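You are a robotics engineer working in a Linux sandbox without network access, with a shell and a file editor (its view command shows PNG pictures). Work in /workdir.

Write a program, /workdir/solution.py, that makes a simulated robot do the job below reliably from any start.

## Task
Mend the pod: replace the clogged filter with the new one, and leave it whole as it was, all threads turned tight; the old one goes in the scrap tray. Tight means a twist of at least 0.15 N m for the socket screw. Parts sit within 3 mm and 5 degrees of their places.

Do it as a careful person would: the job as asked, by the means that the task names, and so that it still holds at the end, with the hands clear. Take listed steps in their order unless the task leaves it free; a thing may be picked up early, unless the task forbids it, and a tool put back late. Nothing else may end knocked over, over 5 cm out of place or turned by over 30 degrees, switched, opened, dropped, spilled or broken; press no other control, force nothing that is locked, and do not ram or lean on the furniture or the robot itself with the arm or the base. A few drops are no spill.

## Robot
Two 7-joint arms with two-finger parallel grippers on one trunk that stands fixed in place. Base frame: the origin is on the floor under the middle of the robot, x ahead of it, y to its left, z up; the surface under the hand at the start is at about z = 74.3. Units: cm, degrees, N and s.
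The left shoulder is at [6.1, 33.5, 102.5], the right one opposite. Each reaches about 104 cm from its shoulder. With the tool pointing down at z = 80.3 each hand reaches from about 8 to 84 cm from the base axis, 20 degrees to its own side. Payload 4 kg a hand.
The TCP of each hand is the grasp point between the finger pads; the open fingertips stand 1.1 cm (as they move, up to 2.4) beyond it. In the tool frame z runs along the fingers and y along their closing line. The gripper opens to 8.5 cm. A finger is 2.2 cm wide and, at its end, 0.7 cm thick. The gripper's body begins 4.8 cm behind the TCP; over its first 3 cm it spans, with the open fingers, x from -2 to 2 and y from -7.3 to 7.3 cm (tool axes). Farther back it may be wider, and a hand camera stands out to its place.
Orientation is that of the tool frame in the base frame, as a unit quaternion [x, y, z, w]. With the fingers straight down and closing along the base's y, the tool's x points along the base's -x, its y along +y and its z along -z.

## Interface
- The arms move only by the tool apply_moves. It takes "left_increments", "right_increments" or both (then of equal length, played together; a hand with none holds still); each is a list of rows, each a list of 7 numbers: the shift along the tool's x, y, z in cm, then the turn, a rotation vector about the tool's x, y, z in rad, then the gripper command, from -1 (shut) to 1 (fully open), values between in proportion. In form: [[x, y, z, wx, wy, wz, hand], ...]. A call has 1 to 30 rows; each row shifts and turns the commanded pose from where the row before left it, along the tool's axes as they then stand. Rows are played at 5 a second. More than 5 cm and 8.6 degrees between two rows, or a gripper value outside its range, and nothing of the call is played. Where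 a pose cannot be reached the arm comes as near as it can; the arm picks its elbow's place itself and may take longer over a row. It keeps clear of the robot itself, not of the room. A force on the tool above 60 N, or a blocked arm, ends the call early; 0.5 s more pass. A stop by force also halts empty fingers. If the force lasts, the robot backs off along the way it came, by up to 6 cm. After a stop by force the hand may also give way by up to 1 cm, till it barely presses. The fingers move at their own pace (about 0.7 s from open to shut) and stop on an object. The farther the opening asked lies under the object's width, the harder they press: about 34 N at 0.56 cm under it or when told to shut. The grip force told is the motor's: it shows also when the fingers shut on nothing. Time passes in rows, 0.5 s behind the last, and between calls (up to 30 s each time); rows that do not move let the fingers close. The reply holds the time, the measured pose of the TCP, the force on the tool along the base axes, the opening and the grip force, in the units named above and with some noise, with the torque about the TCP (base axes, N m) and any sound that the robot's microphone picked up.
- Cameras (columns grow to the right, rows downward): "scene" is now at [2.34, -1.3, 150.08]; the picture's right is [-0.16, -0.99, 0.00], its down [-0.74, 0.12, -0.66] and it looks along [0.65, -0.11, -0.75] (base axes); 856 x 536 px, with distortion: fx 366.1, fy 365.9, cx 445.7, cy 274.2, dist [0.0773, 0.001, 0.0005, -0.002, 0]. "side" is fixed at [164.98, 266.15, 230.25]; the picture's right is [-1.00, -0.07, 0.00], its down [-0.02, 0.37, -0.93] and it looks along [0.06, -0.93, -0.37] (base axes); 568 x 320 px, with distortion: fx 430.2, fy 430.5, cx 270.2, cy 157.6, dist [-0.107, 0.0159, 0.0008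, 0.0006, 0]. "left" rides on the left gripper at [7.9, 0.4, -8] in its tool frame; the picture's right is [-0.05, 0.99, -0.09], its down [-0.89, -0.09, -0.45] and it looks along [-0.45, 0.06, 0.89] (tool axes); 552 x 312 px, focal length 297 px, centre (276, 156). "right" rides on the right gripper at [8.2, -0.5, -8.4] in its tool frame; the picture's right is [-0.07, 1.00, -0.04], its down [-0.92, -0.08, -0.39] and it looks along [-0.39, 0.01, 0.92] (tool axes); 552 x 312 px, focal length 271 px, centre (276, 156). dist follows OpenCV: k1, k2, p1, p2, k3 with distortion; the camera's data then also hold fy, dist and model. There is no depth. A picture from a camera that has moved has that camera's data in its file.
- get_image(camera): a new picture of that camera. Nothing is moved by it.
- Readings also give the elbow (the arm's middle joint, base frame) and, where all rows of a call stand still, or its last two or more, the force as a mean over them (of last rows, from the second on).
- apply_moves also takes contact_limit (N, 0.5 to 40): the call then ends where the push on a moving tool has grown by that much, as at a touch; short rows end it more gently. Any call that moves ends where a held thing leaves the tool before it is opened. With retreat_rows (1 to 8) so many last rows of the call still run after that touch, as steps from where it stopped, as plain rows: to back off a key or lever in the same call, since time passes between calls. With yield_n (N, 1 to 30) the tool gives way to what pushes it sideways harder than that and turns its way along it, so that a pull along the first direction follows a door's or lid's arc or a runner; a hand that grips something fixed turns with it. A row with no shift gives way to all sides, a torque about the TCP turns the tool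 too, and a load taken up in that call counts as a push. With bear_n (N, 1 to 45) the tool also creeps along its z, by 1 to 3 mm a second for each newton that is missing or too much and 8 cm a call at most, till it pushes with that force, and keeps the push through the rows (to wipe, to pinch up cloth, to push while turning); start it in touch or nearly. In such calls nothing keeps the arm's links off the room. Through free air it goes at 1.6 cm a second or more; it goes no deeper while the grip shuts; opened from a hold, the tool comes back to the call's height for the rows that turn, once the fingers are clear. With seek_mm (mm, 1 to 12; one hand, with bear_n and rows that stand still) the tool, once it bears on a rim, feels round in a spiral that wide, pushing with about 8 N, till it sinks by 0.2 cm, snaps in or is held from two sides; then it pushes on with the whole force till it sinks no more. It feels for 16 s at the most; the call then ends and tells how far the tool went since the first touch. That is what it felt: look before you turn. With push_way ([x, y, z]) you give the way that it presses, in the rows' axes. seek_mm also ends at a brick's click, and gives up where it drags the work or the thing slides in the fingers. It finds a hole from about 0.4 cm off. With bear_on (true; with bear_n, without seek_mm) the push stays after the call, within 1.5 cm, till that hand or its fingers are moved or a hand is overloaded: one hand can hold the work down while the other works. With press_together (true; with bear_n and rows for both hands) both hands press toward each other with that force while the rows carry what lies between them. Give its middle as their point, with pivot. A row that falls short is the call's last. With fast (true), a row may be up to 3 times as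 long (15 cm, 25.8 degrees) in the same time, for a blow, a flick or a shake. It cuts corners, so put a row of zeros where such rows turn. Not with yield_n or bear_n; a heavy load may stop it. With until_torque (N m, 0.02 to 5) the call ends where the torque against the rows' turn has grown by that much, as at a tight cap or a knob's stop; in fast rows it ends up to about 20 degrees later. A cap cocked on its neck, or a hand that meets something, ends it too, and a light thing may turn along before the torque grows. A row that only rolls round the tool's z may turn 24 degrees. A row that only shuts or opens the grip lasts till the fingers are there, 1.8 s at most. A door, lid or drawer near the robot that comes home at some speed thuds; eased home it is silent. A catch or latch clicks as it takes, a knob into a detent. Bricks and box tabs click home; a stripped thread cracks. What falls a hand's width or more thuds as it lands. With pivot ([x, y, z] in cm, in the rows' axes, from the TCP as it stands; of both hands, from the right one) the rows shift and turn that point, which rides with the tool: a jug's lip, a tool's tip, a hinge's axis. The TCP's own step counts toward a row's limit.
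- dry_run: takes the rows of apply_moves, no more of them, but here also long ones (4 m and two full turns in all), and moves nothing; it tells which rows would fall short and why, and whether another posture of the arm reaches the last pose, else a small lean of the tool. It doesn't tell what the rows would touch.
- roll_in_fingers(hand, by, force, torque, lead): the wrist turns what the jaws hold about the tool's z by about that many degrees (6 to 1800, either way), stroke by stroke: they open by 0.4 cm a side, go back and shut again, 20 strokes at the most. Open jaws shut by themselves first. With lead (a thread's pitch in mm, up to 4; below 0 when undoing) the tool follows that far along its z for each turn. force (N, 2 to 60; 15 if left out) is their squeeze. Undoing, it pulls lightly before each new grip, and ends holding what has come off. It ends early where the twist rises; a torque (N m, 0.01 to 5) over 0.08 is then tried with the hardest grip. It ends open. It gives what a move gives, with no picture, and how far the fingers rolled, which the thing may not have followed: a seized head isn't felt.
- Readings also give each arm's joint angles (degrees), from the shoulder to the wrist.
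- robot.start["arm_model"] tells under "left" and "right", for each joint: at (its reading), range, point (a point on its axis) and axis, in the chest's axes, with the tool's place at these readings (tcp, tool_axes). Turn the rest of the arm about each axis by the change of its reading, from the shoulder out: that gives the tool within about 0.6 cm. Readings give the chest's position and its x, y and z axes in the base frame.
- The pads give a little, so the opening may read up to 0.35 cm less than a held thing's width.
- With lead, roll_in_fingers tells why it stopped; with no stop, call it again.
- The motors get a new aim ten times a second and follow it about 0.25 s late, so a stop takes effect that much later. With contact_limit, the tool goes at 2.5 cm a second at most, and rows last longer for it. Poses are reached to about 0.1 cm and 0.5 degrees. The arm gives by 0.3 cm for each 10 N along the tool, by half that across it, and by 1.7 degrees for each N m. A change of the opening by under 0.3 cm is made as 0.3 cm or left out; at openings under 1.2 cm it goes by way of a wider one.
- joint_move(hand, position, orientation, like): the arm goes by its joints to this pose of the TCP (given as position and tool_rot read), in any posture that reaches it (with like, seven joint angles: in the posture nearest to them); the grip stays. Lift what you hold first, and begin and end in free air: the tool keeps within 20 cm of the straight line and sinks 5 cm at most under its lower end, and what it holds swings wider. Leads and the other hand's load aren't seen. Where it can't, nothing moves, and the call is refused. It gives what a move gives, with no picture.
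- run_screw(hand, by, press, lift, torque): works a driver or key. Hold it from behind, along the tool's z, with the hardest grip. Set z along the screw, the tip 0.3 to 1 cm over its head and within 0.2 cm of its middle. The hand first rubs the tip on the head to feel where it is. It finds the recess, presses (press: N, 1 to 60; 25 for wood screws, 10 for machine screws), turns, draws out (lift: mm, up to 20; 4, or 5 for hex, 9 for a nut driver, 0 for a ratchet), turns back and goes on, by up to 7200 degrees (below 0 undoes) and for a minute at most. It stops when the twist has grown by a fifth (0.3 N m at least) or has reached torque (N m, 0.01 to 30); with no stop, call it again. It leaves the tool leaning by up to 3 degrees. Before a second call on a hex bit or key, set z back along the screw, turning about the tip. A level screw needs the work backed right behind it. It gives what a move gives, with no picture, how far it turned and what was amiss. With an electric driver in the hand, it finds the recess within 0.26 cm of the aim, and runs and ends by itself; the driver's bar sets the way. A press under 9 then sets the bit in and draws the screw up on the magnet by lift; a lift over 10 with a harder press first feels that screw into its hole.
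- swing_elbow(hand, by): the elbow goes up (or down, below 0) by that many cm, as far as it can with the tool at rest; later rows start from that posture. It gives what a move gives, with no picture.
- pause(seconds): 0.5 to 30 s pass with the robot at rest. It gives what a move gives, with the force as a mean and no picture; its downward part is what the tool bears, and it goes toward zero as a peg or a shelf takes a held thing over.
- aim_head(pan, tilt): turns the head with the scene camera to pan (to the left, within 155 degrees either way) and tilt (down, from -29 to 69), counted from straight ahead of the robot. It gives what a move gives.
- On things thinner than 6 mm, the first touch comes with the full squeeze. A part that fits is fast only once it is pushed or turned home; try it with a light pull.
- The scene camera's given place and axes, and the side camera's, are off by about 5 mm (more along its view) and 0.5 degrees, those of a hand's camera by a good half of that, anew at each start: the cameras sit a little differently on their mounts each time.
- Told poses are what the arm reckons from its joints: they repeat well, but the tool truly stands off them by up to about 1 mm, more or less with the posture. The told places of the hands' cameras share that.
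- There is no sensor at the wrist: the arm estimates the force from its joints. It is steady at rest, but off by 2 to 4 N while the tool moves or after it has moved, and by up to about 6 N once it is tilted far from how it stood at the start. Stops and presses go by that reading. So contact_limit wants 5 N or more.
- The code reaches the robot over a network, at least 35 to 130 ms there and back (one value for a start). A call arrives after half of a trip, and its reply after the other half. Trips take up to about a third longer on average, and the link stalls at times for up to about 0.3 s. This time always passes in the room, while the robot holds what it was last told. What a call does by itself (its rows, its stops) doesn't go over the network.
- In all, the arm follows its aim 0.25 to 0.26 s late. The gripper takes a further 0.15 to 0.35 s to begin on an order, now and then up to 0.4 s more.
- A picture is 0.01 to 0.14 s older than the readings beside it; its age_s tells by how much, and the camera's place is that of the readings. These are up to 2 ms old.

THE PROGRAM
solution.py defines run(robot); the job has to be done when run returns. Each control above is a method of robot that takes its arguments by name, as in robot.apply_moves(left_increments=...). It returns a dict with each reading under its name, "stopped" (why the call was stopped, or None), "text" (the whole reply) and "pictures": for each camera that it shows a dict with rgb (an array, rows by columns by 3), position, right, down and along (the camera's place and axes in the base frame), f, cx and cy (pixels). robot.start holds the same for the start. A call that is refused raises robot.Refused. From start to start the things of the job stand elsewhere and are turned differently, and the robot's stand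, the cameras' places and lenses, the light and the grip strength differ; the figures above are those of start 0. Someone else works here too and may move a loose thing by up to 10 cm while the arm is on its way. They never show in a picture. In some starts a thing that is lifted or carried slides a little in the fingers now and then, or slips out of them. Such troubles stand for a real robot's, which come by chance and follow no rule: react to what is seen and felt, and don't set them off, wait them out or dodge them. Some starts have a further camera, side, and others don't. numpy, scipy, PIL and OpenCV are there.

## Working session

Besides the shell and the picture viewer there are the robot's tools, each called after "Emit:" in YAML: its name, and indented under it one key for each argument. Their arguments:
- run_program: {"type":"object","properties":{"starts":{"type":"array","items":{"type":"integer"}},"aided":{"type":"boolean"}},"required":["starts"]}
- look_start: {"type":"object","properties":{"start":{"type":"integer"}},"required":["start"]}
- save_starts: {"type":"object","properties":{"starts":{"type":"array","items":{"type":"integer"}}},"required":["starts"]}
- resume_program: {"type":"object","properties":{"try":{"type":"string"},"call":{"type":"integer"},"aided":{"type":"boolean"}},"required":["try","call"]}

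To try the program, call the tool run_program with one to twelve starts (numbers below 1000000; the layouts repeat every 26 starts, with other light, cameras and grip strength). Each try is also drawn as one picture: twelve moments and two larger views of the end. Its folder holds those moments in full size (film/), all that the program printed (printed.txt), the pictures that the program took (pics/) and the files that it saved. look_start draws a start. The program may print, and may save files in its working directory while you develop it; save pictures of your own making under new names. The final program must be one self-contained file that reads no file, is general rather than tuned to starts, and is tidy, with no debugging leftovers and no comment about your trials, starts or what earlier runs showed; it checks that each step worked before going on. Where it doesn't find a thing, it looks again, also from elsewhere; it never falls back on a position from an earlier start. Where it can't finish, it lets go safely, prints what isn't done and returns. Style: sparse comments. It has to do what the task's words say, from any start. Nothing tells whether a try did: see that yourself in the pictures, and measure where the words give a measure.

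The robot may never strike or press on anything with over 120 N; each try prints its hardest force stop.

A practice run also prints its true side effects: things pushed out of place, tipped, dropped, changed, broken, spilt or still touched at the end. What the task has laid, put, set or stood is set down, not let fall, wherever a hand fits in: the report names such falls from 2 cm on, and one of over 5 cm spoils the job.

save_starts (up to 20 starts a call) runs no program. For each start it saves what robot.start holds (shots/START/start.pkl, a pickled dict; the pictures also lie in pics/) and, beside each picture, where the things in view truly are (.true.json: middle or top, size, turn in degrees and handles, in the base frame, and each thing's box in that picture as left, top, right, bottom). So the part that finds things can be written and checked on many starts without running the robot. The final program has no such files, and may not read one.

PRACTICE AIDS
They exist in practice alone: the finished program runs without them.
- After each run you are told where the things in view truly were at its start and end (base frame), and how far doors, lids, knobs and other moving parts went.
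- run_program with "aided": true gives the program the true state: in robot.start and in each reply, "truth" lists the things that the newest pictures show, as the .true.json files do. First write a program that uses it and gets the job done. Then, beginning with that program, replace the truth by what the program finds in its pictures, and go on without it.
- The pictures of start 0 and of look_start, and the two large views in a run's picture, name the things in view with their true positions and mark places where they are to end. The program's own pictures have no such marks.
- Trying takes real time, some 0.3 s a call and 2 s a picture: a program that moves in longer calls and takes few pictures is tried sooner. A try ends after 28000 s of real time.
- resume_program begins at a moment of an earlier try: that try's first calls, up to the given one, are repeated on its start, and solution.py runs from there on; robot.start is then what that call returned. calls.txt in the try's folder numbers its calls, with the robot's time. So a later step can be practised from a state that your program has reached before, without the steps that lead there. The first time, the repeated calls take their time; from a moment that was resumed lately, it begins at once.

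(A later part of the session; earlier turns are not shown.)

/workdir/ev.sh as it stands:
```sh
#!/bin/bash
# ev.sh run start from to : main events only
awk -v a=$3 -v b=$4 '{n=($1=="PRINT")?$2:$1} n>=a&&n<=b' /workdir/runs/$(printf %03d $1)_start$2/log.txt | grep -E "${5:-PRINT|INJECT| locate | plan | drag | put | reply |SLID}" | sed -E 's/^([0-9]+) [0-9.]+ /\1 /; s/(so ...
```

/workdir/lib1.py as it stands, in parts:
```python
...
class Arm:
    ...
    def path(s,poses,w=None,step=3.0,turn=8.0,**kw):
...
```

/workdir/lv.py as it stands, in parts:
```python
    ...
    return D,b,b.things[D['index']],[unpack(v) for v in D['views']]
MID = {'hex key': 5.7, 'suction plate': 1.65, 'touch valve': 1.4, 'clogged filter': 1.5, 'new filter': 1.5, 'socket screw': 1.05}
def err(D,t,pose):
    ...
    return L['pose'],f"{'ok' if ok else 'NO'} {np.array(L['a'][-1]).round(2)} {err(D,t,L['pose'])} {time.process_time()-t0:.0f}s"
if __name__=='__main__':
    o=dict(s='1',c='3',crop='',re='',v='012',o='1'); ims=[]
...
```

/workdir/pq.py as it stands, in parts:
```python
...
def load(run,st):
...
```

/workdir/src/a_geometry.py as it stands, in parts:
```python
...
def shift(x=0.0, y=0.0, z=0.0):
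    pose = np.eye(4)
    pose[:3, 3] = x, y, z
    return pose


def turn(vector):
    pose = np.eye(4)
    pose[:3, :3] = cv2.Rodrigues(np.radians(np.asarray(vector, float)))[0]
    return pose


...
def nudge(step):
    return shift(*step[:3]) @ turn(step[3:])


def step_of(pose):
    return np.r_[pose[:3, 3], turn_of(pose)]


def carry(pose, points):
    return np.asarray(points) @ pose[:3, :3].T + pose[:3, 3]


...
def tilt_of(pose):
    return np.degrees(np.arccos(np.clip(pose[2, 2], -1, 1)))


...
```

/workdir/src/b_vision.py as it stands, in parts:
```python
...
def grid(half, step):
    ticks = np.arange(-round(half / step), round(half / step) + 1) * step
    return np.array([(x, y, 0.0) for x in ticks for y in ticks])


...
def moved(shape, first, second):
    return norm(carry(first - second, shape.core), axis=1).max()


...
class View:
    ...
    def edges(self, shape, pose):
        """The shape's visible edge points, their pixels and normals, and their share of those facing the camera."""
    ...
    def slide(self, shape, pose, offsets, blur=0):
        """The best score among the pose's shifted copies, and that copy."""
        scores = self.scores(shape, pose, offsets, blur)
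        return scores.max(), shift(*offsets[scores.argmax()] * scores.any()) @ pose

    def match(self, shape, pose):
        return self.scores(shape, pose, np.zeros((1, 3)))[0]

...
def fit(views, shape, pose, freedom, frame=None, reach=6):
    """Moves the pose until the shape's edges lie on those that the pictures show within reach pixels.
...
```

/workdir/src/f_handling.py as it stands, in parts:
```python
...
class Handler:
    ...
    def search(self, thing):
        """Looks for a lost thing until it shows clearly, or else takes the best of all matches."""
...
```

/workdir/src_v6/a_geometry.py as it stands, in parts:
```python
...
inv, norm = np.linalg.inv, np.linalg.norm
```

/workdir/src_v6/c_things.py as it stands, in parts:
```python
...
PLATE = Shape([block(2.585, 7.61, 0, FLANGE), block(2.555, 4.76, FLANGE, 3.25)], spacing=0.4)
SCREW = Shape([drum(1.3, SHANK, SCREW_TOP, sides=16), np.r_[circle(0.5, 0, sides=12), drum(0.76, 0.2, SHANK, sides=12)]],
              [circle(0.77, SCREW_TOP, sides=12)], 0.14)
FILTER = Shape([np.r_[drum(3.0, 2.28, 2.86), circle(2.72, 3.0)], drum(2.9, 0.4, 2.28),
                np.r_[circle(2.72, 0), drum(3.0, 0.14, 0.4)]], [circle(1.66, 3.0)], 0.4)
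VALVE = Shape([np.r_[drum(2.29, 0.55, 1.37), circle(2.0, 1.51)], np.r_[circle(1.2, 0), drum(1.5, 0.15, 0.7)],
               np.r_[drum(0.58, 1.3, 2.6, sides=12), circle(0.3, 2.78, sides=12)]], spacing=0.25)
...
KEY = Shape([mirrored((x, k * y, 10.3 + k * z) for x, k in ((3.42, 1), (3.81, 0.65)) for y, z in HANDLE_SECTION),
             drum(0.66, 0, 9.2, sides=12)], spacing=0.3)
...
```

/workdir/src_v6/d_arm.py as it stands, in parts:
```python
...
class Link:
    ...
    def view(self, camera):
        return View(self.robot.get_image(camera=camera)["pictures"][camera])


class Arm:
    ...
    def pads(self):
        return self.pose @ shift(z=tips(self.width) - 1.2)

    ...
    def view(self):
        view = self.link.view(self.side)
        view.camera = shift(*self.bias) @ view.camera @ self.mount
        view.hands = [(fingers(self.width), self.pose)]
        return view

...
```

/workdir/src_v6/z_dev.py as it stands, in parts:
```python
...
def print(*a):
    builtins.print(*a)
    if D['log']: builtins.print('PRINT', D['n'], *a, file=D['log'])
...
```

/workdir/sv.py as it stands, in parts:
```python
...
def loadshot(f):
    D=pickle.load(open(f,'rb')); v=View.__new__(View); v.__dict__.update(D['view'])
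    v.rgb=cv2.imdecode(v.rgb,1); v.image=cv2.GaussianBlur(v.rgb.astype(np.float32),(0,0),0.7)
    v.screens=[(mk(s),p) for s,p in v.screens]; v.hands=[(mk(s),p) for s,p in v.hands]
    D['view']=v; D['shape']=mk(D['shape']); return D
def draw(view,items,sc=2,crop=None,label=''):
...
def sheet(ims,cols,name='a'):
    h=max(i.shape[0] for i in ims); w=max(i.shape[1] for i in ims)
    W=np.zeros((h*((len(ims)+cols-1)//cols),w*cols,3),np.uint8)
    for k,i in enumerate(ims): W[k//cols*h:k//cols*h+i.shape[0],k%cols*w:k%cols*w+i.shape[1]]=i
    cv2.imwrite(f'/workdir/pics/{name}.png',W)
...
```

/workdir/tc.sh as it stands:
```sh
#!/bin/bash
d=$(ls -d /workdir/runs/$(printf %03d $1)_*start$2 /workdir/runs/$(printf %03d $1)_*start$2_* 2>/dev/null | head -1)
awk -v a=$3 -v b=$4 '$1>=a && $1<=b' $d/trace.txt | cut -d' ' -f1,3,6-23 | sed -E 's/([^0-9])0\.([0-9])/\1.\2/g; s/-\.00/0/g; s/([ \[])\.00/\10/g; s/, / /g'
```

```bash
cd /workdir && cat > t14.py <<'E'
from lv import *
import collections
R=collections.defaultdict(list)
for d in sorted(glob.glob('runs/03[67]_*')):
    for l in open(d+'/log.txt'):
        w=l.split()
        if w[2]=='follow' and w[4] in('valve','plate'):
            D=loadshot(f"{d}/s{int(w[-1][1:]):03}.pkl"); v=D['view']; v.grains={}
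            sh=VALVE if w[4]=='valve' else PLATE
            if tilt_of(D['pose'])>1: continue
            q=fit([v],sh,D['was'],(1,1,0,0,0,0 if sh is VALVE else 8),reach=5)
            R[w[4]].append((v.match(D['shape'],D['pose']),v.match(sh,q),moved(sh,q,D['pose'])))
for k,v in R.items():
    v=np.array(v); v=v[v[:,0]>0.42]; print(k,len(v)); print(np.percentile(v,[0,5,25,50,75,95,100],axis=0).T.round(2))
E
python3 t14.py; ./ev.sh 37 57 690 1075; echo;  ./ev.sh 37 30 315 445 "PRINT|INJECT| locate | plan | drag | put | follow "
```

```text
plate 142
[[0.66 0.81 0.84 0.86 0.88 0.9  0.93]
 [0.67 0.81 0.84 0.86 0.88 0.9  0.93]
 [0.   0.   0.   0.   0.01 0.05 0.11]]
valve 110
[[0.56 0.59 0.66 0.71 0.76 0.8  0.81]
 [0.57 0.67 0.75 0.81 0.86 0.91 0.92]
 [0.   0.   0.   0.01 0.01 0.02 0.03]]
695 INJECT screw move [-5.87 7.18 10] .80
PRINT 695 socket screw slipped out of the fingers.
702 loc screw .76 ERR [.10 .09 -.09] tilt .0/0 #116
702 plan screw left [8.00 13] [8.00 -61] [72 7.47 80] .00 .00 1.30
713 SLID [.62 .27 .84 .82 .80 .77] [-.65 1.04 -33] ERR [-.29 1.28 -1.08] tilt 33/1 #119
720 put screw [.05 -.00 -.18]
PRINT 724 socket screw is not where it should be.
731 loc screw .31 ERR [5.66 13 2.11] tilt 84/76 #122
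740 loc screw .51 ERR [.04 .09 -.15] tilt 76/76 #124
753 loc screw .49 ERR [.01 .07 -.15] tilt 76/76 #127
761 loc screw .51 ERR [.05 .09 -.15] tilt 76/76 #129
775 loc screw .52 ERR [.05 .07 -.15] tilt 76/76 #133
793 loc screw .52 ERR [.04 .09 -.15] tilt 76/76 #139
793 plan screw right [2.00 -36] [2.00 -16] [42 -14 74] 76 76 1.30
808 put screw [.05 .07 -.00]
817 loc screw .49 ERR [.02 .01 -.15] tilt 76/76 #143
825 loc screw .49 ERR [.04 -.07 -.15] tilt 76/76 #145
838 loc screw .51 ERR [.02 -.01 -.15] tilt 76/76 #148
846 loc screw .54 ERR [.02 .04 -.15] tilt 76/76 #150
846 plan screw right [34 -11] [42 64] [52 -8.00 74] 76 .00 1.30
PRINT 851 socket screw is not where it should be.
858 loc screw .52 ERR [.02 -.03 -.15] tilt 76/76 #153
858 plan screw right [34 -11] [42 64] [52 -8.00 74] 76 .00 1.30
PRINT 863 socket screw is not where it should be.
870 loc screw .50 ERR [.01 .01 -.15] tilt 76/76 #156
878 loc screw .51 ERR [.02 .01 -.15] tilt 76/76 #158
889 loc screw .51 ERR [.03 -.01 -.15] tilt 76/76 #161
897 loc screw .51 ERR [.03 -.01 -.15] tilt 76/76 #163
914 loc screw .39 ERR [29 -18 -6.68] tilt 113/0 #169
924 loc screw .32 ERR [26 -13 -6.75] tilt 76/0 #171
940 loc screw .41 ERR [24 1.88 -6.75] tilt 76/0 #177
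946 loc screw .36 ERR [-.76 -16 -5.20] tilt 84/0 #178
952 loc screw .34 ERR [-3.80 1.27 -4.80] tilt 76/0 #179
958 loc screw .07 ERR [-1.66 13 -1.75] tilt 76/0 #180
958 plan screw right [34 -11] [42 64] [52 -8.00 74] 76 .00 1.30
976 put screw [.03 -.01 -.15]
980 plan screw left [8.00 -8.71] [8.00 -61] [72 7.47 80] .00 .00 1.30
994 SLID [.63 .21 .76 .82 .81 .82] [-.68 1.11 -29] ERR [-.24 1.24 -1.20] tilt 29/1 #187
1001 put screw [-.05 -.04 -.13]
PRINT 1005 socket screw is not where it should be.
1012 loc screw .39 ERR [.01 .05 -.01] tilt 87/89 #190
1047 loc screw .40 ERR [24 1.26 -6.75] tilt 76/0 #204
1055 loc screw .37 ERR [.01 .12 -.01] tilt 81/89 #206
1061 loc screw .36 ERR [-3.81 1.03 -4.80] tilt 76/0 #207
1067 loc screw .12 ERR [-1.52 13 -1.94] tilt 74/0 #208
1067 plan screw left [38 20] [38 -71] [51 9.05 74] 76 76 1.30
PRINT 1069 socket screw is not where it should be.

315 INJECT valve move [-5.63 2.70 8.20] 1.80
PRINT 315 touch valve slipped out of the fingers.
322 loc valve .21 at [66 22 81] tilt 56 #54
338 loc valve .51 ERR [40 -34 .15] tilt 90/125 #59
348 loc valve .49 ERR [40 -36 -.06] tilt 94/125 #62
358 loc valve .37 ERR [40 -37 .04] tilt 105/125 #65
375 loc valve .22 ERR [40 -34 .15] tilt 90/125 #71
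386 loc valve .25 ERR [31 -12 6.28] tilt 149/125 #74
392 loc valve .20 ERR [31 -11 6.41] tilt 134/125 #75
398 loc valve .12 ERR [25 17 12] tilt .0/125 #76
398 plan valve left [28 24] [13 -47] [62 -.89 74] 90 49 2.30
400 follow valve .43 [.00 -1.18 .06 -3.08 .00 -.00] ERR [40 -35 .15] tilt 90/125 #77
403 follow valve .00 [.00 -.11 .07 -1.01 .00 -.00] ERR [40 -35 .15] tilt 90/125 #78
PRINT 403 touch valve is not where it should be.
410 loc valve .49 ERR [42 -36 .29] tilt 84/125 #79
418 loc valve .51 ERR [42 -32 .15] tilt 90/125 #81
429 loc valve .53 ERR [42 -35 .15] tilt 90/125 #84
429 plan valve left [14 17] [14 -6.39] [60 -1.15 75] 90 90 2.30
431 follow valve .00 [-.00 .24 .04 4.92 .00 -.00] ERR [42 -35 .15] tilt 90/125 #85
PRINT 431 touch valve is not where it should be.
438 loc valve .53 ERR [42 -36 .70] tilt 85/125 #86
438 plan valve right [18 144] [14 12] [57 -11 75] 85 90 2.30
441 follow valve -.00 [.02 .07 -.22 .45 .00 .04] ERR [41 -36 .70] tilt 85/125 #87
PRINT 441 touch valve is not where it should be.
```

```bash
cd /workdir && python3 sv.py 37:57 119 187 37:30 59 84 s=3 crop=400x330 c=4; grep -h SLID runs/03[3-7]*/log.txt | grep -c .; grep SLID runs/03[3-7]*/log.txt | sed -E 's/runs.0//; s/_start/:/; s/.log.txt:/ /; s/ yaw [^ ]+//; s/([^0-9])0\.([0-9])/\1.\2/g' | cut -d' ' -f1,2,5-
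```

```text
30
33:10 489 [.77 .87 .89 .88 .89 .89] [-.19 .20 2.26] ERR [.04 .04 -.46] tilt 2.4/0 #75
33:9 438 [.83 .84 .81 .83 .67 .45] [-.08 .02 -1.07] ERR [.04 .10 -.08] tilt 1.0/0 #71
34:27 438 [.47 .62 .67 .65 .68 .60] [-.43 .63 .48] ERR [-.04 .48 -.50] tilt .7/20 #81
34:33 276 [.20 .29 .56 .55 .55 .49] [-.32 .12 4.27] ERR [-.22 .12 -.39] tilt 4.2/0 #46
34:38 402 [.82 .83 .82 .82 .49 .49] [-.08 .00 -.76] ERR [-.06 -.08 -.06] tilt .4/1 #65
34:40 322 [.43 .43 .66 .64 .61 .59] [-.07 -.30 5.59] ERR [.13 -.02 .09] tilt 5.5/3 #58
36:27 477 [.32 .37 .52 .51 .36 .50] [-.03 -.04 9.62] ERR [-.17 .06 -.02] tilt 9.7/11 #76
36:27 580 [.29 .42 .56 .53 .57 .44] [1.04 -.63 -34.64] ERR [-.04 .12 1.06] tilt 34.6/4 #96
36:28 1070 [.34 .21 .77 .77 .77 .54] [.38 .16 -26.57] ERR [-.08 -.01 -.04] tilt 26.4/26 #171
36:30 648 [.75 .22 .76 .74 .53 .46] [-.08 -.04 -.50] ERR [.09 -.04 -.05] tilt .5/0 #121
36:30 689 [.45 .18 .65 .67 .58 .62] [-.70 1.03 -32.25] ERR [-.06 1.53 -.94] tilt 32.4/8 #129
36:30 691 [.20 .32 .35 .36 .38 .36] [-.74 1.23 .28] ERR [-.03 -.74 -3.01] tilt .2/33 #130
36:30 713 [.43 .43 .61 .63 .63 .62] [.80 -.37 -27.11] ERR [-.03 .04 .42] tilt 27.0/1 #135
36:30 868 [.43 .42 .62 .66 .64 .65] [.82 -.45 -27.68] ERR [.02 .14 .58] tilt 27.5/0 #172
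36:32 364 [.44 .43 .66 .66 .57 .56] [-.09 -.37 2.73] ERR [.02 .05 .00] tilt 2.8/3 #63
36:32 683 [.36 .82 .82 .81 .82 .60] [.43 .55 .61] ERR [.04 -.00 .06] tilt .3/1 #118
36:39 331 [.53 .01 .82 .82 .66 .64] [-.61 .57 5.41] ERR [-.18 .88 -.14] tilt 5.5/1 #55
37:32 487 [.29 .39 .66 .56 .66 .50] [.04 -.46 -.96] ERR [.03 .01 -.02] tilt 1.3/1 #83
37:32 490 [.55 .32 .57 .48 .54 .45] [-.09 -.09 .06] ERR [-.14 .01 -.19] tilt .1/0 #84
37:32 804 [.70 .83 .83 .83 .56 .54] [-.11 .13 -3.88] ERR [.04 .00 .10] tilt 4.8/5 #132
37:33 415 [.22 .77 .77 .80 .50 .42] [.06 1.39 1.48] ERR [.03 -.00 -.22] tilt 1.7/0 #74
37:41 581 [.62 .69 .66 .71 .69 .65] [-.04 .10 -2.72] ERR [-.03 .02 -.14] tilt 3.0/4 #106
37:52 950 [.26 .27 .47 .32 .35 .39] [.86 1.18 -41.34] ERR [-.11 -.45 1.50] tilt 40.7/0 #170
37:52 1985 [.71 .65 .83 .82 .83 .82] [-.11 -.10 .40] ERR [.65 .13 .01] tilt .8/10 #227
37:57 713 [.62 .27 .84 .82 .80 .77] [-.65 1.04 -33.66] ERR [-.29 1.28 -1.08] tilt 33.3/1 #119
37:57 994 [.63 .21 .76 .82 .81 .82] [-.68 1.11 -29.76] ERR [-.24 1.24 -1.20] tilt 29.6/1 #187
37:62 62 [.77 .77 .77 .77 .76 .57] [.06 .11 -.27] ERR [-.02 .06 -.06] tilt .7/0 #16
37:62 64 [.78 .41 .78 .78 .78 .78] [-.10 -.10 .15] ERR [-.03 .11 .00] tilt .2/0 #17
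37:62 670 [.42 .23 .43 .59 .43 .58] [-.66 .98 -13.28] ERR [-.42 .57 -1.18] tilt 12.9/0 #102
37:62 793 [.44 -.01 .74 .74 .74 .49] [-.95 .96 8.22] ERR [-.12 -1.13 -.30] tilt 8.0/4 #132
```

View /workdir/pics/a.png

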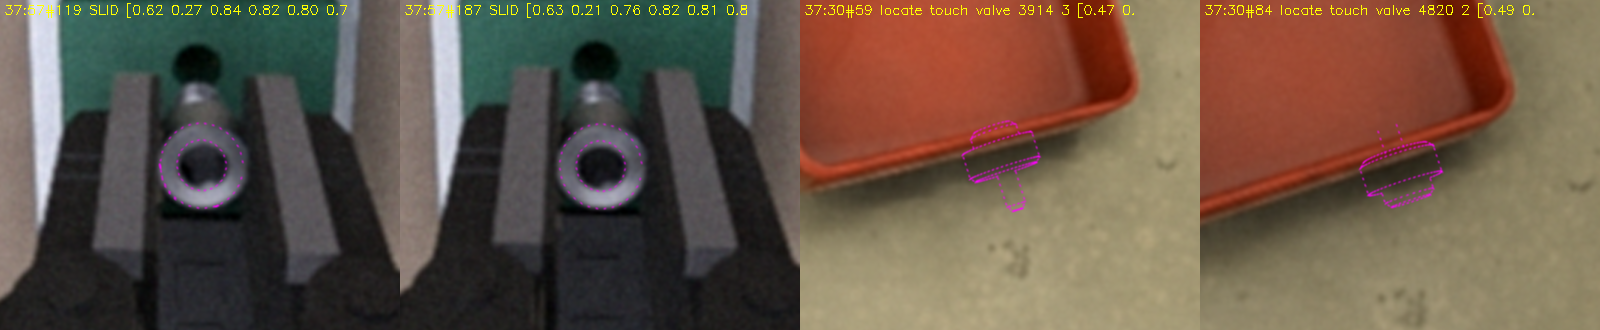

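```bash
cd /workdir && cat > t15.py <<'E'
from lv import *
from multiprocessing import Pool
SH={'hex key':KEY,'suction plate':PLATE,'touch valve':VALVE,'clogged filter':FILTER,'new filter':FILTER,'socket screw':SCREW}
def one(a):
    f,l=a
    m=re.search(r'\] \[(\S+) (\S+) (\S+)\] ERR',l)
    D=loadshot(f); view=D['view']; view.grains={}; shape=SH[D['name']]
    tool=view.hands[0][1]; tip=view.hands[0][0].corners[:,2].max(); pads=tool@shift(z=tip-1.2)
    was=inv(pads@nudge([float(m[1]),0,float(m[2]),0,float(m[3]),0])@inv(pads))@D['pose']
    sunk = view.slide(shape, was, np.arange(0.2, 1.5, 0.05)[:, None] * -Z, 1)[1]
    offsets = grid(1.2, 0.1)[:, [0, 2, 1]] @ pads[:3, :3].T
    swung=[view.slide(shape, pads @ turn(Y * tilt) @ inv(pads) @ was, offsets, 1) for tilt in range(-45, 46, 5)]
    out=[]
    T=[x for x in D['truth'] if x['name'].endswith(D['name']) and 'centre' in x]
    x=min(T,key=lambda x:norm(carry(was,MID[D['name']]*Z)-x['centre']))
    for kind,(s0,guess),give,swing in [(0,(0,was),.05,.5),(1,(0,sunk),.1,2)]+[(2,g,.3,5) for g in swung]:
        q=fit([view],shape,guess,(give,.04,give,0,swing,0),pads,3)
        st=step_of(inv(pads)@q@inv(was)@pads)
        out.append([kind,s0,view.match(shape,q),len(view.edges(shape,q)[0]),st[0],st[2],st[4],norm(carry(q,MID[D['name']]*Z)-x['centre']),abs(tilt_of(q)-x['tilt']),moved(shape,was,q)])
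    return f,D['name'],np.array(out)
if __name__=='__main__':
    F=[]
    for d in sorted(glob.glob('runs/03[0-7]_*')):
        for l in open(d+'/log.txt'):
            w=l.split()
            if w[2] in('gauge','SLID') and re.search(r'\[(\S+ ){5}\S+\] \[(\S+) (\S+) (\S+)\] ERR',l): F.append((f"{d}/s{int(w[-1][1:]):03}.pkl",l))
    import os; F=[f for f in F if os.path.exists(f[0])]
    print(len(F))
    with Pool(2) as p: pickle.dump(p.map(one,F),open('holds.pkl','wb'))
E
time python3 t15.py
```

```text
Traceback (most recent call last):
  File "/workdir/t15.py", line 24, in <module>
    for l in open(d+'/log.txt'):
             ~~~~^^^^^^^^^^^^^^
FileNotFoundError: [Errno 2] No such file or directory: 'runs/030_start0/log.txt'

real	0m0.724s
user	0m0.617s
sys	0m0.123s
```

```bash
cd /workdir && sed -i 's/03\[0-7\]/03[1-7]/' t15.py && export OMP_NUM_THREADS=1 OPENBLAS_NUM_THREADS=1 && time python3 t15.py && cat > t16.py <<'E'
import pickle,numpy as np,re
H=pickle.load(open('holds.pkl','rb'))
def tag(f): return re.sub(r'runs/0|start|/s0?|.pkl','',f.replace('/s0','#').replace('/s1','#1').replace('/s2','#2'))
def ev(p,a,b,o0,o1,show=False):
    bad=[]
    for f,name,c in H:
        s=c[:,2]*np.minimum(1,c[:,3]/c[0,3])**p+np.array([o0,o1,0])[c[:,0].astype(int)]-a*abs(c[:,6])-b*np.hypot(c[:,4],c[:,5])*(c[:,0]==2)
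        k=s.argmax(); e=c[:,7]+c[:,8]/25
        if e[k]>e.min()+0.3: bad.append(f"{tag(f)} {name[-5:]} k{c[k,0]:.0f} s{c[k,2]:.2f} n{c[k,3]/c[0,3]:.2f} {c[k,4:7].round(1)} e{e[k]:.1f} | was s{c[0,2]:.2f} e{e[0]:.1f} | best s{c[e.argmin(),2]:.2f} {c[e.argmin(),4:7].round(1)} e{e.min():.1f}")
    print(p,a,b,o0,o1,len(bad))
    if show: print('\n'.join(bad))
ev(0,0,0,.17,.1)
for p in (.5,1):
  for a in (0,.003,.006):
    for b in (0,.1,.2): ev(p,a,b,.17,.1)
ev(1,.003,.1,.14,.08,1)
E
python3 t16.py
```

```text
Traceback (most recent call last):
  File "/workdir/t15.py", line 24, in <module>
    for l in open(d+'/log.txt'):
             ~~~~^^^^^^^^^^^^^^
FileNotFoundError: [Errno 2] No such file or directory: 'runs/031_start9/log.txt'

real	0m0.515s
user	0m0.408s
sys	0m0.045s
python3.13: can't open file '/workdir/t16.py': [Errno 2] No such file or directory
```

```bash
cd /workdir && sed -i 's/03\[1-7\]/03[3-7]/' t15.py && export OMP_NUM_THREADS=1 OPENBLAS_NUM_THREADS=1 && time python3 t15.py; cat > t16.py <<'E'
import pickle,numpy as np,re
H=pickle.load(open('holds.pkl','rb'))
def tag(f): return re.sub(r'runs/0|start|/s0?|.pkl','',f.replace('/s0','#').replace('/s1','#1').replace('/s2','#2'))
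def ev(p,a,b,o0,o1,show=False):
    bad=[]
    for f,name,c in H:
        s=c[:,2]*np.minimum(1,c[:,3]/c[0,3])**p+np.array([o0,o1,0])[c[:,0].astype(int)]-a*abs(c[:,6])-b*np.hypot(c[:,4],c[:,5])*(c[:,0]==2)
        k=s.argmax(); e=c[:,7]+c[:,8]/25
        if e[k]>e.min()+0.3: bad.append(f"{tag(f)} {name[-5:]} k{c[k,0]:.0f} s{c[k,2]:.2f} n{c[k,3]/c[0,3]:.2f} {c[k,4:7].round(1)} e{e[k]:.1f} | was s{c[0,2]:.2f} e{e[0]:.1f} | best s{c[e.argmin(),2]:.2f} {c[e.argmin(),4:7].round(1)} e{e.min():.1f}")
    print(p,a,b,o0,o1,len(bad))
    if show: print('\n'.join(bad))
ev(0,0,0,.17,.1)
for p in (.5,1):
  for a in (0,.003,.006):
    for b in (0,.1,.2): ev(p,a,b,.17,.1)
ev(1,.003,.1,.14,.08,1)
E
python3 t16.py
```

```text
542
0 0 0 0.17 0.1 69
0.5 0 0 0.17 0.1 63
0.5 0 0.1 0.17 0.1 58
0.5 0 0.2 0.17 0.1 58
0.5 0.003 0 0.17 0.1 60
0.5 0.003 0.1 0.17 0.1 59
0.5 0.003 0.2 0.17 0.1 59
0.5 0.006 0 0.17 0.1 60
0.5 0.006 0.1 0.17 0.1 59
0.5 0.006 0.2 0.17 0.1 59
1 0 0 0.17 0.1 62
1 0 0.1 0.17 0.1 58
1 0 0.2 0.17 0.1 58
1 0.003 0 0.17 0.1 60
1 0.003 0.1 0.17 0.1 59
1 0.003 0.2 0.17 0.1 59
1 0.006 0 0.17 0.1 60
1 0.006 0.1 0.17 0.1 59
1 0.006 0.2 0.17 0.1 59
1 0.003 0.1 0.14 0.08 59
33_10#75 screw k1 s0.86 n1.00 [-0.2  0.2  2.2] e0.6 | was s0.77 e0.2 | best s0.77 [-0.   0.  -0.1] e0.2
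34_27#81 ilter k1 s0.62 n1.03 [-0.4  0.6  0.5] e1.5 | was s0.48 e1.4 | best s0.60 [-0.4  0.4 18.4] e0.3
34_27#82 ilter k0 s0.63 n1.00 [ 0. -0.  0.] e1.4 | was s0.63 e1.4 | best s0.56 [-0.2 -0.4 17.8] e0.2
36_27#96 screw k1 s0.42 n1.05 [-0.1  1.5  0.9] e1.6 | was s0.29 e0.2 | best s0.29 [0.  0.  0.1] e0.2
36_30#130 screw k1 s0.32 n1.00 [-0.7  1.2  0.2] e4.4 | was s0.20 e3.1 | best s0.22 [-1.  -1.2 43.3] e1.0
36_30#131 screw k0 s0.33 n1.00 [-0.  -0.  -0.4] e4.4 | was s0.33 e4.4 | best s0.22 [-1.  -1.4 33.8] e1.8
36_30#136 screw k0 s0.36 n1.00 [-0.1 -0.   0.1] e1.5 | was s0.36 e1.5 | best s0.45 [-0.8  1.  28.9] e0.6
36_30#173 screw k0 s0.42 n1.00 [-0.  0.  0.] e1.6 | was s0.42 e1.6 | best s0.40 [-0.6  0.9 30.8] e0.3
36_39#55 screw k2 s0.82 n1.11 [-0.6  0.6  5.4] e1.1 | was s0.54 e0.2 | best s0.54 [-0. -0.  0.] e0.2
36_39#56 screw k0 s0.45 n1.00 [0.  0.  0.1] e1.1 | was s0.45 e1.1 | best s0.61 [ 0.8 -0.7 -7. ] e0.1
36_40#73 ilter k0 s0.42 n1.00 [ 0.  0. -0.] e0.6 | was s0.42 e0.6 | best s0.56 [-0.1 -0.  -9.5] e0.2
37_33#114 x key k0 s0.70 n1.00 [ 0.  -0.   0.3] e0.5 | was s0.70 e0.5 | best s0.73 [ 0.  -0.   3.3] e0.2
37_33#115 x key k0 s0.67 n1.00 [-0.  -0.   0.5] e0.5 | was s0.67 e0.5 | best s0.71 [-0.   0.   3.9] e0.1
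37_33#116 x key k0 s0.77 n1.00 [ 0.  -0.   0.7] e0.5 | was s0.77 e0.5 | best s0.83 [-0.   0.   4.3] e0.1
37_33#117 x key k0 s0.78 n1.00 [-0.  -0.   0.8] e0.5 | was s0.78 e0.5 | best s0.85 [-0.1  0.   4.5] e0.1
37_33#118 x key k0 s0.78 n1.00 [ 0.  -0.   0.8] e0.6 | was s0.78 e0.6 | best s0.83 [-0.   0.   4.5] e0.2
37_33#119 x key k0 s0.74 n1.00 [ 0.  -0.   0.7] e0.7 | was s0.74 e0.7 | best s0.82 [-0.   0.   5.4] e0.1
37_33#120 x key k0 s0.71 n1.00 [-0.  -0.   0.6] e0.6 | was s0.71 e0.6 | best s0.79 [-0.   0.   5.2] e0.1
37_33#121 x key k0 s0.72 n1.00 [ 0.  -0.   0.5] e0.5 | was s0.72 e0.5 | best s0.79 [-0.   0.   5.4] e0.1
37_33#122 x key k0 s0.70 n1.00 [-0.  -0.   0.4] e0.7 | was s0.70 e0.7 | best s0.77 [-0.1 -0.   5.6] e0.1
37_33#123 x key k0 s0.68 n1.00 [ 0.  -0.   0.4] e0.7 | was s0.68 e0.7 | best s0.78 [-0.1  0.   6.2] e0.1
37_39#16 x key k0 s0.73 n1.00 [ 0.  -0.   0.1] e0.5 | was s0.73 e0.5 | best s0.76 [0.  0.  3.8] e0.0
37_39#17 x key k0 s0.73 n1.00 [-0.  -0.1  0.1] e0.5 | was s0.73 e0.5 | best s0.75 [-0. -0.  4.] e0.1
37_39#18 x key k0 s0.73 n1.00 [-0.  -0.   0.1] e0.5 | was s0.73 e0.5 | best s0.75 [0.  0.  4.1] e0.1
37_39#19 x key k0 s0.71 n1.00 [-0.  -0.   0.2] e0.6 | was s0.71 e0.6 | best s0.76 [-0.   0.   4.8] e0.1
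37_39#20 x key k0 s0.73 n1.00 [-0.  -0.  -0.1] e0.6 | was s0.73 e0.6 | best s0.78 [-0.  0.  5.] e0.1
37_39#21 x key k0 s0.72 n1.00 [ 0.  -0.  -0.1] e0.6 | was s0.72 e0.6 | best s0.77 [0.  0.  5.1] e0.0
37_39#22 x key k0 s0.71 n1.00 [-0.  -0.  -0.2] e0.7 | was s0.71 e0.7 | best s0.78 [-0.   0.   5.5] e0.1
37_39#23 x key k0 s0.68 n1.00 [-0.  -0.  -0.2] e0.8 | was s0.68 e0.8 | best s0.78 [-0.   0.   6.4] e0.1
37_39#24 x key k0 s0.70 n1.00 [-0.  -0.  -0.1] e0.7 | was s0.70 e0.7 | best s0.79 [-0.   0.1  6.4] e0.1
37_39#25 x key k0 s0.69 n1.00 [-0. -0. -0.] e0.8 | was s0.69 e0.8 | best s0.80 [-0.   0.   6.4] e0.1
37_39#26 x key k0 s0.69 n1.00 [-0.  -0.  -0.2] e0.8 | was s0.69 e0.8 | best s0.79 [-0.   0.1  7.1] e0.1
37_39#27 x key k0 s0.65 n1.00 [-0.  -0.1 -0. ] e0.8 | was s0.65 e0.8 | best s0.79 [-0.1  0.1  8. ] e0.1
37_52#170 plate k0 s0.22 n1.00 [-0. -0. -0.] e2.2 | was s0.22 e2.2 | best s0.38 [-0.1  1.4 -1.6] e0.9
37_52#171 plate k0 s0.46 n1.00 [-0.  -0.  -0.2] e3.3 | was s0.46 e3.3 | best s0.40 [-1.5  1.5 25.8] e0.7
37_52#201 x key k0 s0.65 n1.00 [-0.  -0.   0.3] e0.7 | was s0.65 e0.7 | best s0.75 [-0.1  0.1  4.1] e0.3
37_52#202 x key k0 s0.67 n1.00 [0.  0.  0.4] e0.7 | was s0.67 e0.7 | best s0.74 [-0.   0.1  4. ] e0.3
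37_52#203 x key k0 s0.67 n1.00 [-0.  -0.   0.4] e0.8 | was s0.67 e0.8 | best s0.76 [-0.1  0.1  6.7] e0.2
37_52#204 x key k0 s0.68 n1.00 [-0.  -0.   0.4] e0.8 | was s0.68 e0.8 | best s0.74 [-0.1  0.1  5. ] e0.4
37_52#205 x key k0 s0.75 n1.00 [-0.  -0.   0.4] e0.5 | was s0.75 e0.5 | best s0.81 [-0.1  0.1  5.4] e0.1
37_52#206 x key k0 s0.76 n1.00 [-0.  -0.   0.4] e0.5 | was s0.76 e0.5 | best s0.80 [-0.1  0.1  5. ] e0.1
37_52#207 x key k0 s0.76 n1.00 [-0.  -0.   0.4] e0.6 | was s0.76 e0.6 | best s0.82 [-0.1  0.1  6.4] e0.1
37_52#208 x key k0 s0.74 n1.00 [-0.1 -0.   0.3] e0.7 | was s0.74 e0.7 | best s0.80 [-0.3  0.2  8.1] e0.0
37_52#220 x key k0 s0.71 n1.00 [-0.1 -0.   0.5] e0.6 | was s0.71 e0.6 | best s0.79 [-0.1  0.1  4.5] e0.2
37_52#221 x key k0 s0.73 n1.00 [-0.  -0.   0.4] e0.7 | was s0.73 e0.7 | best s0.79 [-0.1  0.1  5.4] e0.2
37_52#222 x key k0 s0.74 n1.00 [-0.1 -0.   0.4] e0.8 | was s0.74 e0.8 | best s0.81 [-0.1  0.1  7.8] e0.2
37_52#223 x key k0 s0.72 n1.00 [-0.1 -0.1  0.4] e1.0 | was s0.72 e1.0 | best s0.80 [-0.1  0.   8.4] e0.2
37_52#224 x key k0 s0.74 n1.00 [-0.1 -0.1  0.4] e0.8 | was s0.74 e0.8 | best s0.81 [-0.2  0.1  7.4] e0.1
37_52#225 x key k0 s0.72 n1.00 [-0.1 -0.1  0.3] e0.8 | was s0.72 e0.8 | best s0.83 [-0.2  0.1  8.2] e0.1
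37_52#226 x key k0 s0.73 n1.00 [-0.1 -0.1  0.3] e0.9 | was s0.73 e0.9 | best s0.84 [-0.2  0.1  8.5] e0.1
37_52#227 x key k0 s0.71 n1.00 [-0.1 -0.1  0.4] e1.0 | was s0.71 e1.0 | best s0.83 [-0.2  0.1  9.6] e0.1
37_52#228 x key k0 s0.73 n1.00 [0.  0.  0.4] e1.0 | was s0.73 e1.0 | best s0.83 [-0.1  0.2  9.2] e0.1
37_52#229 x key k0 s0.72 n1.00 [-0.  -0.   0.4] e1.0 | was s0.72 e1.0 | best s0.83 [-0.2  0.1  9.7] e0.1
37_52#230 x key k0 s0.71 n1.00 [-0.  -0.   0.3] e1.1 | was s0.71 e1.1 | best s0.83 [-0.2  0.1 10.3] e0.1
37_57#120 screw k0 s0.38 n1.00 [0.  0.  0.1] e2.9 | was s0.38 e2.9 | best s0.37 [-0.4 -1.  36.5] e0.5
37_57#188 screw k0 s0.37 n1.00 [-0. -0. -0.] e2.9 | was s0.37 e2.9 | best s0.33 [-0.3 -1.2 32.6] e0.5
37_62#103 screw k0 s0.45 n1.00 [-0.  -0.  -0.1] e2.0 | was s0.45 e2.0 | best s0.48 [ 0.1 -0.9 15.4] e0.6
37_62#132 screw k2 s0.74 n1.08 [-1.   1.   8.2] e1.3 | was s0.44 e0.3 | best s0.49 [ 0. -0. -5.] e0.2
37_62#133 screw k0 s0.68 n1.00 [-0.  -0.1 -0.3] e1.9 | was s0.68 e1.9 | best s0.60 [  1.   -0.7 -12.1] e0.4
real	2m27.582s
user	4m21.318s
sys	0m4.743s
```

```bash
cd /workdir && ./ev.sh 37 39 972 1260 "PRINT|INJECT| locate | plan | put | gauge | taken | watch " ; ./ev.sh 37 39 972 1060 " rim " | head -8; ./ev.sh 37 33 502 600 "PRINT|INJECT| locate | plan | put | gauge | taken | watch "
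```

```text
972 INJECT key move [-.24 21 7.87] .00
PRINT 972 hex key slipped out of the fingers.
981 loc key .15 ERR [.51 -5.66 -7.01] tilt 59/18 #106
989 loc key .54 ERR [.38 -.48 .29] tilt 22/18 #108
989 plan key left [13 16] [12 -7.04] [63 55 75] 22 .00 2.20
997 taken 2.30 41 ERR [.49 -.23 .19] tilt 22/18
999 watch 10 [[52 -16 .00] 45 -115] [.00 .97 -.26] [.24 -.97 .00]
1003 gauge [.63 .21] [-.73 -.05 -.25 2.94] ERR [-.08 -.57 -.26] tilt 2.8/6 #111
1006 gauge [.60 .28] [.02 .01 .04 -.31] ERR [-.01 -.50 -.18] tilt .2/6 #112
1029 gauge [.61 .25] [-.01 -.03 -.03 .16] ERR [-.09 -.50 -.24] tilt .3/6 #113
1069 gauge [.59 .41] [.07 -.03 .02 -.59] ERR [-.01 -.49 -.24] tilt .4/4 #114
1147 gauge [.62 .50] [.03 .03 .11 .26] ERR [.00 -.29 -.12] tilt .4/2 #115
PRINT 1147 hex key did not go down into its place.
1151 watch 12 [[43 -29 .00] 58 104] [.78 .45 -.42] [.96 -.28 -.00]
1155 gauge [.65 .49] [.44 .04 .08 -1.97] ERR [.22 .16 -.04] tilt 2.2/2 #116
1158 gauge [.66 .50] [.00 -.01 -.01 .03] ERR [.21 .14 .01] tilt .2/2 #117
1180 gauge [.68 .52] [-.08 .01 -.02 .31] ERR [.16 .05 -.07] tilt .4/2 #118
1197 put key [.21 .28 .04]
1203 plan key left [11 -34] [11 -92] [63 55 75] 1.01 .00 7.60
1211 taken 7.70 41 ERR [-.12 -.07 -.14] tilt 2.2/1
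1214 gauge [.73 .35 .73 .73 .63 .62] [.01 -.01 -.28] ERR [-.06 -.02 .02] tilt .7/2 #122
1235 gauge [.73 .36 .74 .75 .58 .59] [.03 -.04 -.22] ERR [.01 -.05 .08] tilt .6/2 #123
1255 put key [-.14 .02 -.00]
1259 key plan 10 [[-.00 -.00 .00] 21 -7.78]
1010 rim 4.29 [.00 .00 .00]
1014 rim 4.29 [-.06 .05 .00]
1017 rim 4.31 [-.15 -.03 .00]
1021 rim 4.31 [.08 .10 .00]
1025 rim 4.31 [.01 -.11 .00]
1033 rim 4.27 [.20 .07 .00]
1036 rim 4.29 [.14 -.09 .00]
1040 rim 4.28 [-.22 -.13 .00]
502 INJECT key move [-.45 24 8.12] .00
PRINT 502 hex key slipped out of the fingers.
509 loc key .70 ERR [.06 .06 -.09] tilt 106/108 #90
509 plan key left [5.76 -78] [15 -48] [52 2.39 73] 106 86 7.60
517 taken 7.60 81 ERR [.00 .12 -.09] tilt 106/108
520 gauge [.83 .37 .83 .83 .83 .83] [-.03 .03 -.10] ERR [.03 .03 -.04] tilt 85/87 #93
524 put key [.05 -.08 .10]
533 loc key .81 ERR [.09 .13 -.40] tilt 86/90 #94
533 plan key left [45 -82] [41 -71] [61 45 74] 86 .00 7.60
541 taken 7.60 82 ERR [.01 .20 -.40] tilt 86/90
544 gauge [.76 .50 .76 .76 .61 .76] [.03 .02 .87] ERR [-.04 .11 .02] tilt 2.5/4 #97
565 gauge [.75 .60 .76 .71 .60 .69] [.04 .03 .77] ERR [-.04 .17 .10] tilt 2.1/4 #98
```

```bash
cd /workdir && for n in key valve screw plate filter; do echo -n "$n: "; grep -h "locate .* $n " runs/03[3-7]*/log.txt | grep -oE "tilt [0-9.]+/[0-9]+" | sed 's/.*\///' | sort -n | uniq -c | awk '{printf "%s×%s ",$2,$1}'; echo; done; grep -h "locate .* key " runs/03[3-7]*/log.txt | grep -E "/(8[0-9]|9[0-9]) " | sed -E 's/.*(0\.[0-9]+)\] ERR/\1/; s/yaw [^ ]+//' | head -20
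```

```text
key: 0×10 2×3 3×5 18×2 70×10 79×1 82×11 90×97 97×1 108×1 112×1 120×1 123×1 124×1 130×1 180×77 
valve: 0×4 49×17 50×3 90×36 125×33 
screw: 0×63 21×9 23×1 67×11 75×15 76×38 89×29 
plate: 0×53 20×2 90×14 177×9 180×31 
filter: 0×61 13×1 17×3 20×1 21×1 41×1 43×1 44×4 46×2 49×1 51×1 52×3 89×1 90×4 180×12 
0.78 [0.05 0.01 0.04]  tilt 90.0/90 #17
0.73 [0.16 0.04 -0.07]  tilt 89.7/90 #13
0.76 [0.05 -0.07 -0.35]  tilt 86.0/90 #17
0.78 [0.07 0.04 -0.04]  tilt 89.7/90 #22
0.83 [0.07 0.02 -0.04]  tilt 89.7/90 #27
0.84 [0.04 0.02 -0.04]  tilt 89.7/90 #32
0.82 [0.08 0.01 -0.04]  tilt 89.7/90 #37
0.82 [0.06 -0.03 -0.04]  tilt 89.7/90 #42
0.83 [0.07 0.01 -0.04]  tilt 89.7/90 #47
0.82 [0.07 0.03 -0.04]  tilt 89.7/90 #52
0.05 [18.31 12.26 5.07]  tilt 0.5/90 #13
0.75 [-0.02 -0.16 -0.40]  tilt 86.0/90 #15
0.78 [-0.03 -0.03 0.11]  tilt 90.1/90 #17
0.83 [-0.00 -0.04 0.11]  tilt 90.1/90 #21
0.83 [-0.06 -0.04 0.11]  tilt 90.1/90 #25
0.83 [0.04 0.00 0.11]  tilt 90.1/90 #29
0.82 [-0.02 -0.08 0.11]  tilt 90.1/90 #33
0.83 [-0.04 -0.08 0.11]  tilt 90.1/90 #37
0.82 [0.04 -0.03 0.11]  tilt 90.1/90 #41
0.82 [-0.02 -0.05 0.11]  tilt 90.1/90 #45
```

```bash
cd /workdir && ./ev.sh 37 63 215 312 "." | cut -c1-170; ./tc.sh 37 63 243 247; ./tc.sh 37 63 304 307
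```

```text
216 peck False .47 .47 [.00 .00] [-.00 .02 .10]
217 stroke .45 3.33 [-.50 .90 -.90] [.10 .64 -.06]
221 reg .63 [.01 -.05 .06]
221 reg .92 [-.10 .06 .01]
221 gauge [.73 .69] [.72 -.06 -.56 -3.87] ERR [.06 -.03 .12] tilt 4.1/4 #39
223 peck False .48 .48 [.00 .00] [.04 .02 .10]
224 stroke .43 3.67 [2.30 .90 -.90] [.11 .39 -.17]
228 reg .63 [.00 -.04 .05]
228 reg .90 [-.09 .03 .01]
228 gauge [.75 .70] [.03 .00 .00 -.08] ERR [.06 .04 -.01] tilt .3/0 #40
231 peck False -.01 -.00 [.00 .00] [-.01 .04 .10]
235 reg .63 [.01 -.04 .07]
235 reg .90 [-.11 .04 .01]
235 gauge [.77 .69] [-.03 .00 .01 .05] ERR [.14 -.02 .07] tilt .2/0 #41
238 peck False -.01 .14 [-.07 .07] [-.01 .04 .10]
242 reg .64 [.01 -.05 .06]
242 reg .90 [-.10 .03 .01]
242 gauge [.76 .70] [.01 -.02 -.02 -.06] ERR [.09 -.06 .10] tilt .1/0 #42
245 peck False .01 .50 [.01 -.14] [-.01 .04 .10]
246 reply undo [stopped in row 3 (left hand): the torque grew by the amount asked; the commanded pose is now the measured one]
PRINT 246 key could not be turned.
247 reply creep [stopped in row 3 (left hand): the force on the tool changed by as much as was asked; the commanded pose now lies on the row's line, a
251 watch 10 [[49 -9.94 .00] 37 -107] [.00 .97 -.26] [.10 -1.00 -.00]
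255 reg .76 [.01 .03 .12]
255 reg .89 [-.03 .02 .02]
255 gauge [.69 .75] [.41 -.10 -.09 -2.61] ERR [.14 -.03 .06] tilt 2.5/2 #43
258 reg .79 [.01 .03 .13]
258 reg .90 [-.04 .04 .03]
258 gauge [.68 .72] [.01 .00 .01 .09] ERR [.12 -.03 .05] tilt .3/0 #44
271 put key [-.03 .07 .06]
277 follow key .79 [-.00 .00 .00 -.45 -.50 .23] ERR [.05 -.01 -.03] tilt .7/0 #45
277 key plan 6.12 [[.83 -12 .00] 14 -8.18]
279 follow key .77 [-.00 .00 .00 -.01 .06 -.04] ERR [.06 -.01 -.03] tilt .6/0 #46
282 follow key .80 [.00 .00 .00 -.09 -.06 .05] ERR [.05 .00 -.03] tilt .7/0 #47
285 taken 2.20 94 ERR [.05 -.02 -.03] tilt .6/0
287 watch 10 [[19 -52 .00] 51 106] [.97 -.00 -.26] [-1.00 -.09 -.00]
290 reg .67 [-.00 -.03 .03]
290 reg .93 [-.09 .03 .01]
290 gauge [.74 .75] [-.03 .06 .11 .37] ERR [.05 -.05 .05] tilt .5/1 #48
296 felt .09 [-.80 -.70 -1.30]
299 reg .68 [.01 -.03 .04]
299 reg .89 [-.09 .05 .01]
299 gauge [.72 .73] [-.02 .05 -.02 -.12] ERR [.03 -.09 -.00] tilt .3/0 #49
302 reg .66 [.00 -.03 .04]
302 reg .88 [-.09 .03 .01]
302 gauge [.73 .74] [.00 -.03 -.01 .20] ERR [.04 -.06 .00] tilt .2/0 #50
305 peck False .19 .50 [.00 .00] [.00 .00 .09]
306 reply undo [stopped in row 3 (left hand): the torque grew by the amount asked; the commanded pose is now the measured one]
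PRINT 306 key could not be turned.
307 reply creep [stopped in row 3 (left hand): the force on the tool changed by as much as was asked; the commanded pose now lies on the row's line, a
311 watch 10 [[49 -9.94 .00] 37 -107] [.00 .97 -.26] [.10 -1.00 .00]
243 move [70.60 10.06 94.36] d [-.05 -.05 -.03] [-.02 .08 -.13] F [1.3 .0 -.1] .03 w 2.21 95.2
244 seat [70.68 10.09 94.08] d [.03 -.02 .54] [-.26 -.13 .45] F [.9 -.9 5.5] -.03 w 2.21 94.9
245 rub [70.65 10.12 93.59] d [0 .01 .05] [.30 -.03 .36] F [.4 .3 .2] .04 w 2.21 95.0
246 undo [70.63 10.16 93.59] d [-.06 -.03 0] [.18 -.19 -10.54] F [1.6 1.6 -.9] -.26 w 2.27 95.2
247 creep [70.66 10.14 93.76] d [.03 -.02 -1.83] [-.17 .01 .48] F [.6 .0 -1.0] -.09 w 2.27 95.1
304 seat [70.64 10.41 92.96] d [.03 .04 .36] [-.09 .15 .20] F [-.1 .1 4.7] .12 w 2.16 95.1
305 rub [70.58 10.39 92.65] d [-.03 .02 .05] [-.07 -.05 -.19] F [-2.8 .2 .2] .02 w 2.16 94.6
306 undo [70.60 10.38 92.65] d [.02 .05 0] [-.22 .03 -19.21] F [2.6 -1.2 -1.5] -.6 w 2.24 95.3
307 creep [70.62 10.42 92.64] d [.02 .04 -2.01] [-.01 .07 .64] F [-.7 .3 1.2] .11 w 2.24 94.6
```

```bash
cd /workdir && cat > t17.py <<'E'
from lv import *
H=pickle.load(open('holds.pkl','rb'))
F=[f for f,n,c in H if n=='socket screw' and c[0,7]<0.25 and c[0,8]<3]
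ims=[];print(len(F))
for f in F[::len(F)//9][:9]+['runs/036_start39/s055.pkl']:
    D=loadshot(f); ims.append(draw(D['view'],[(SCREW,D['was'])],6,(320,400),f[5:]))
sheet(ims,5)
E
python3 t17.py
```

```text
137
```

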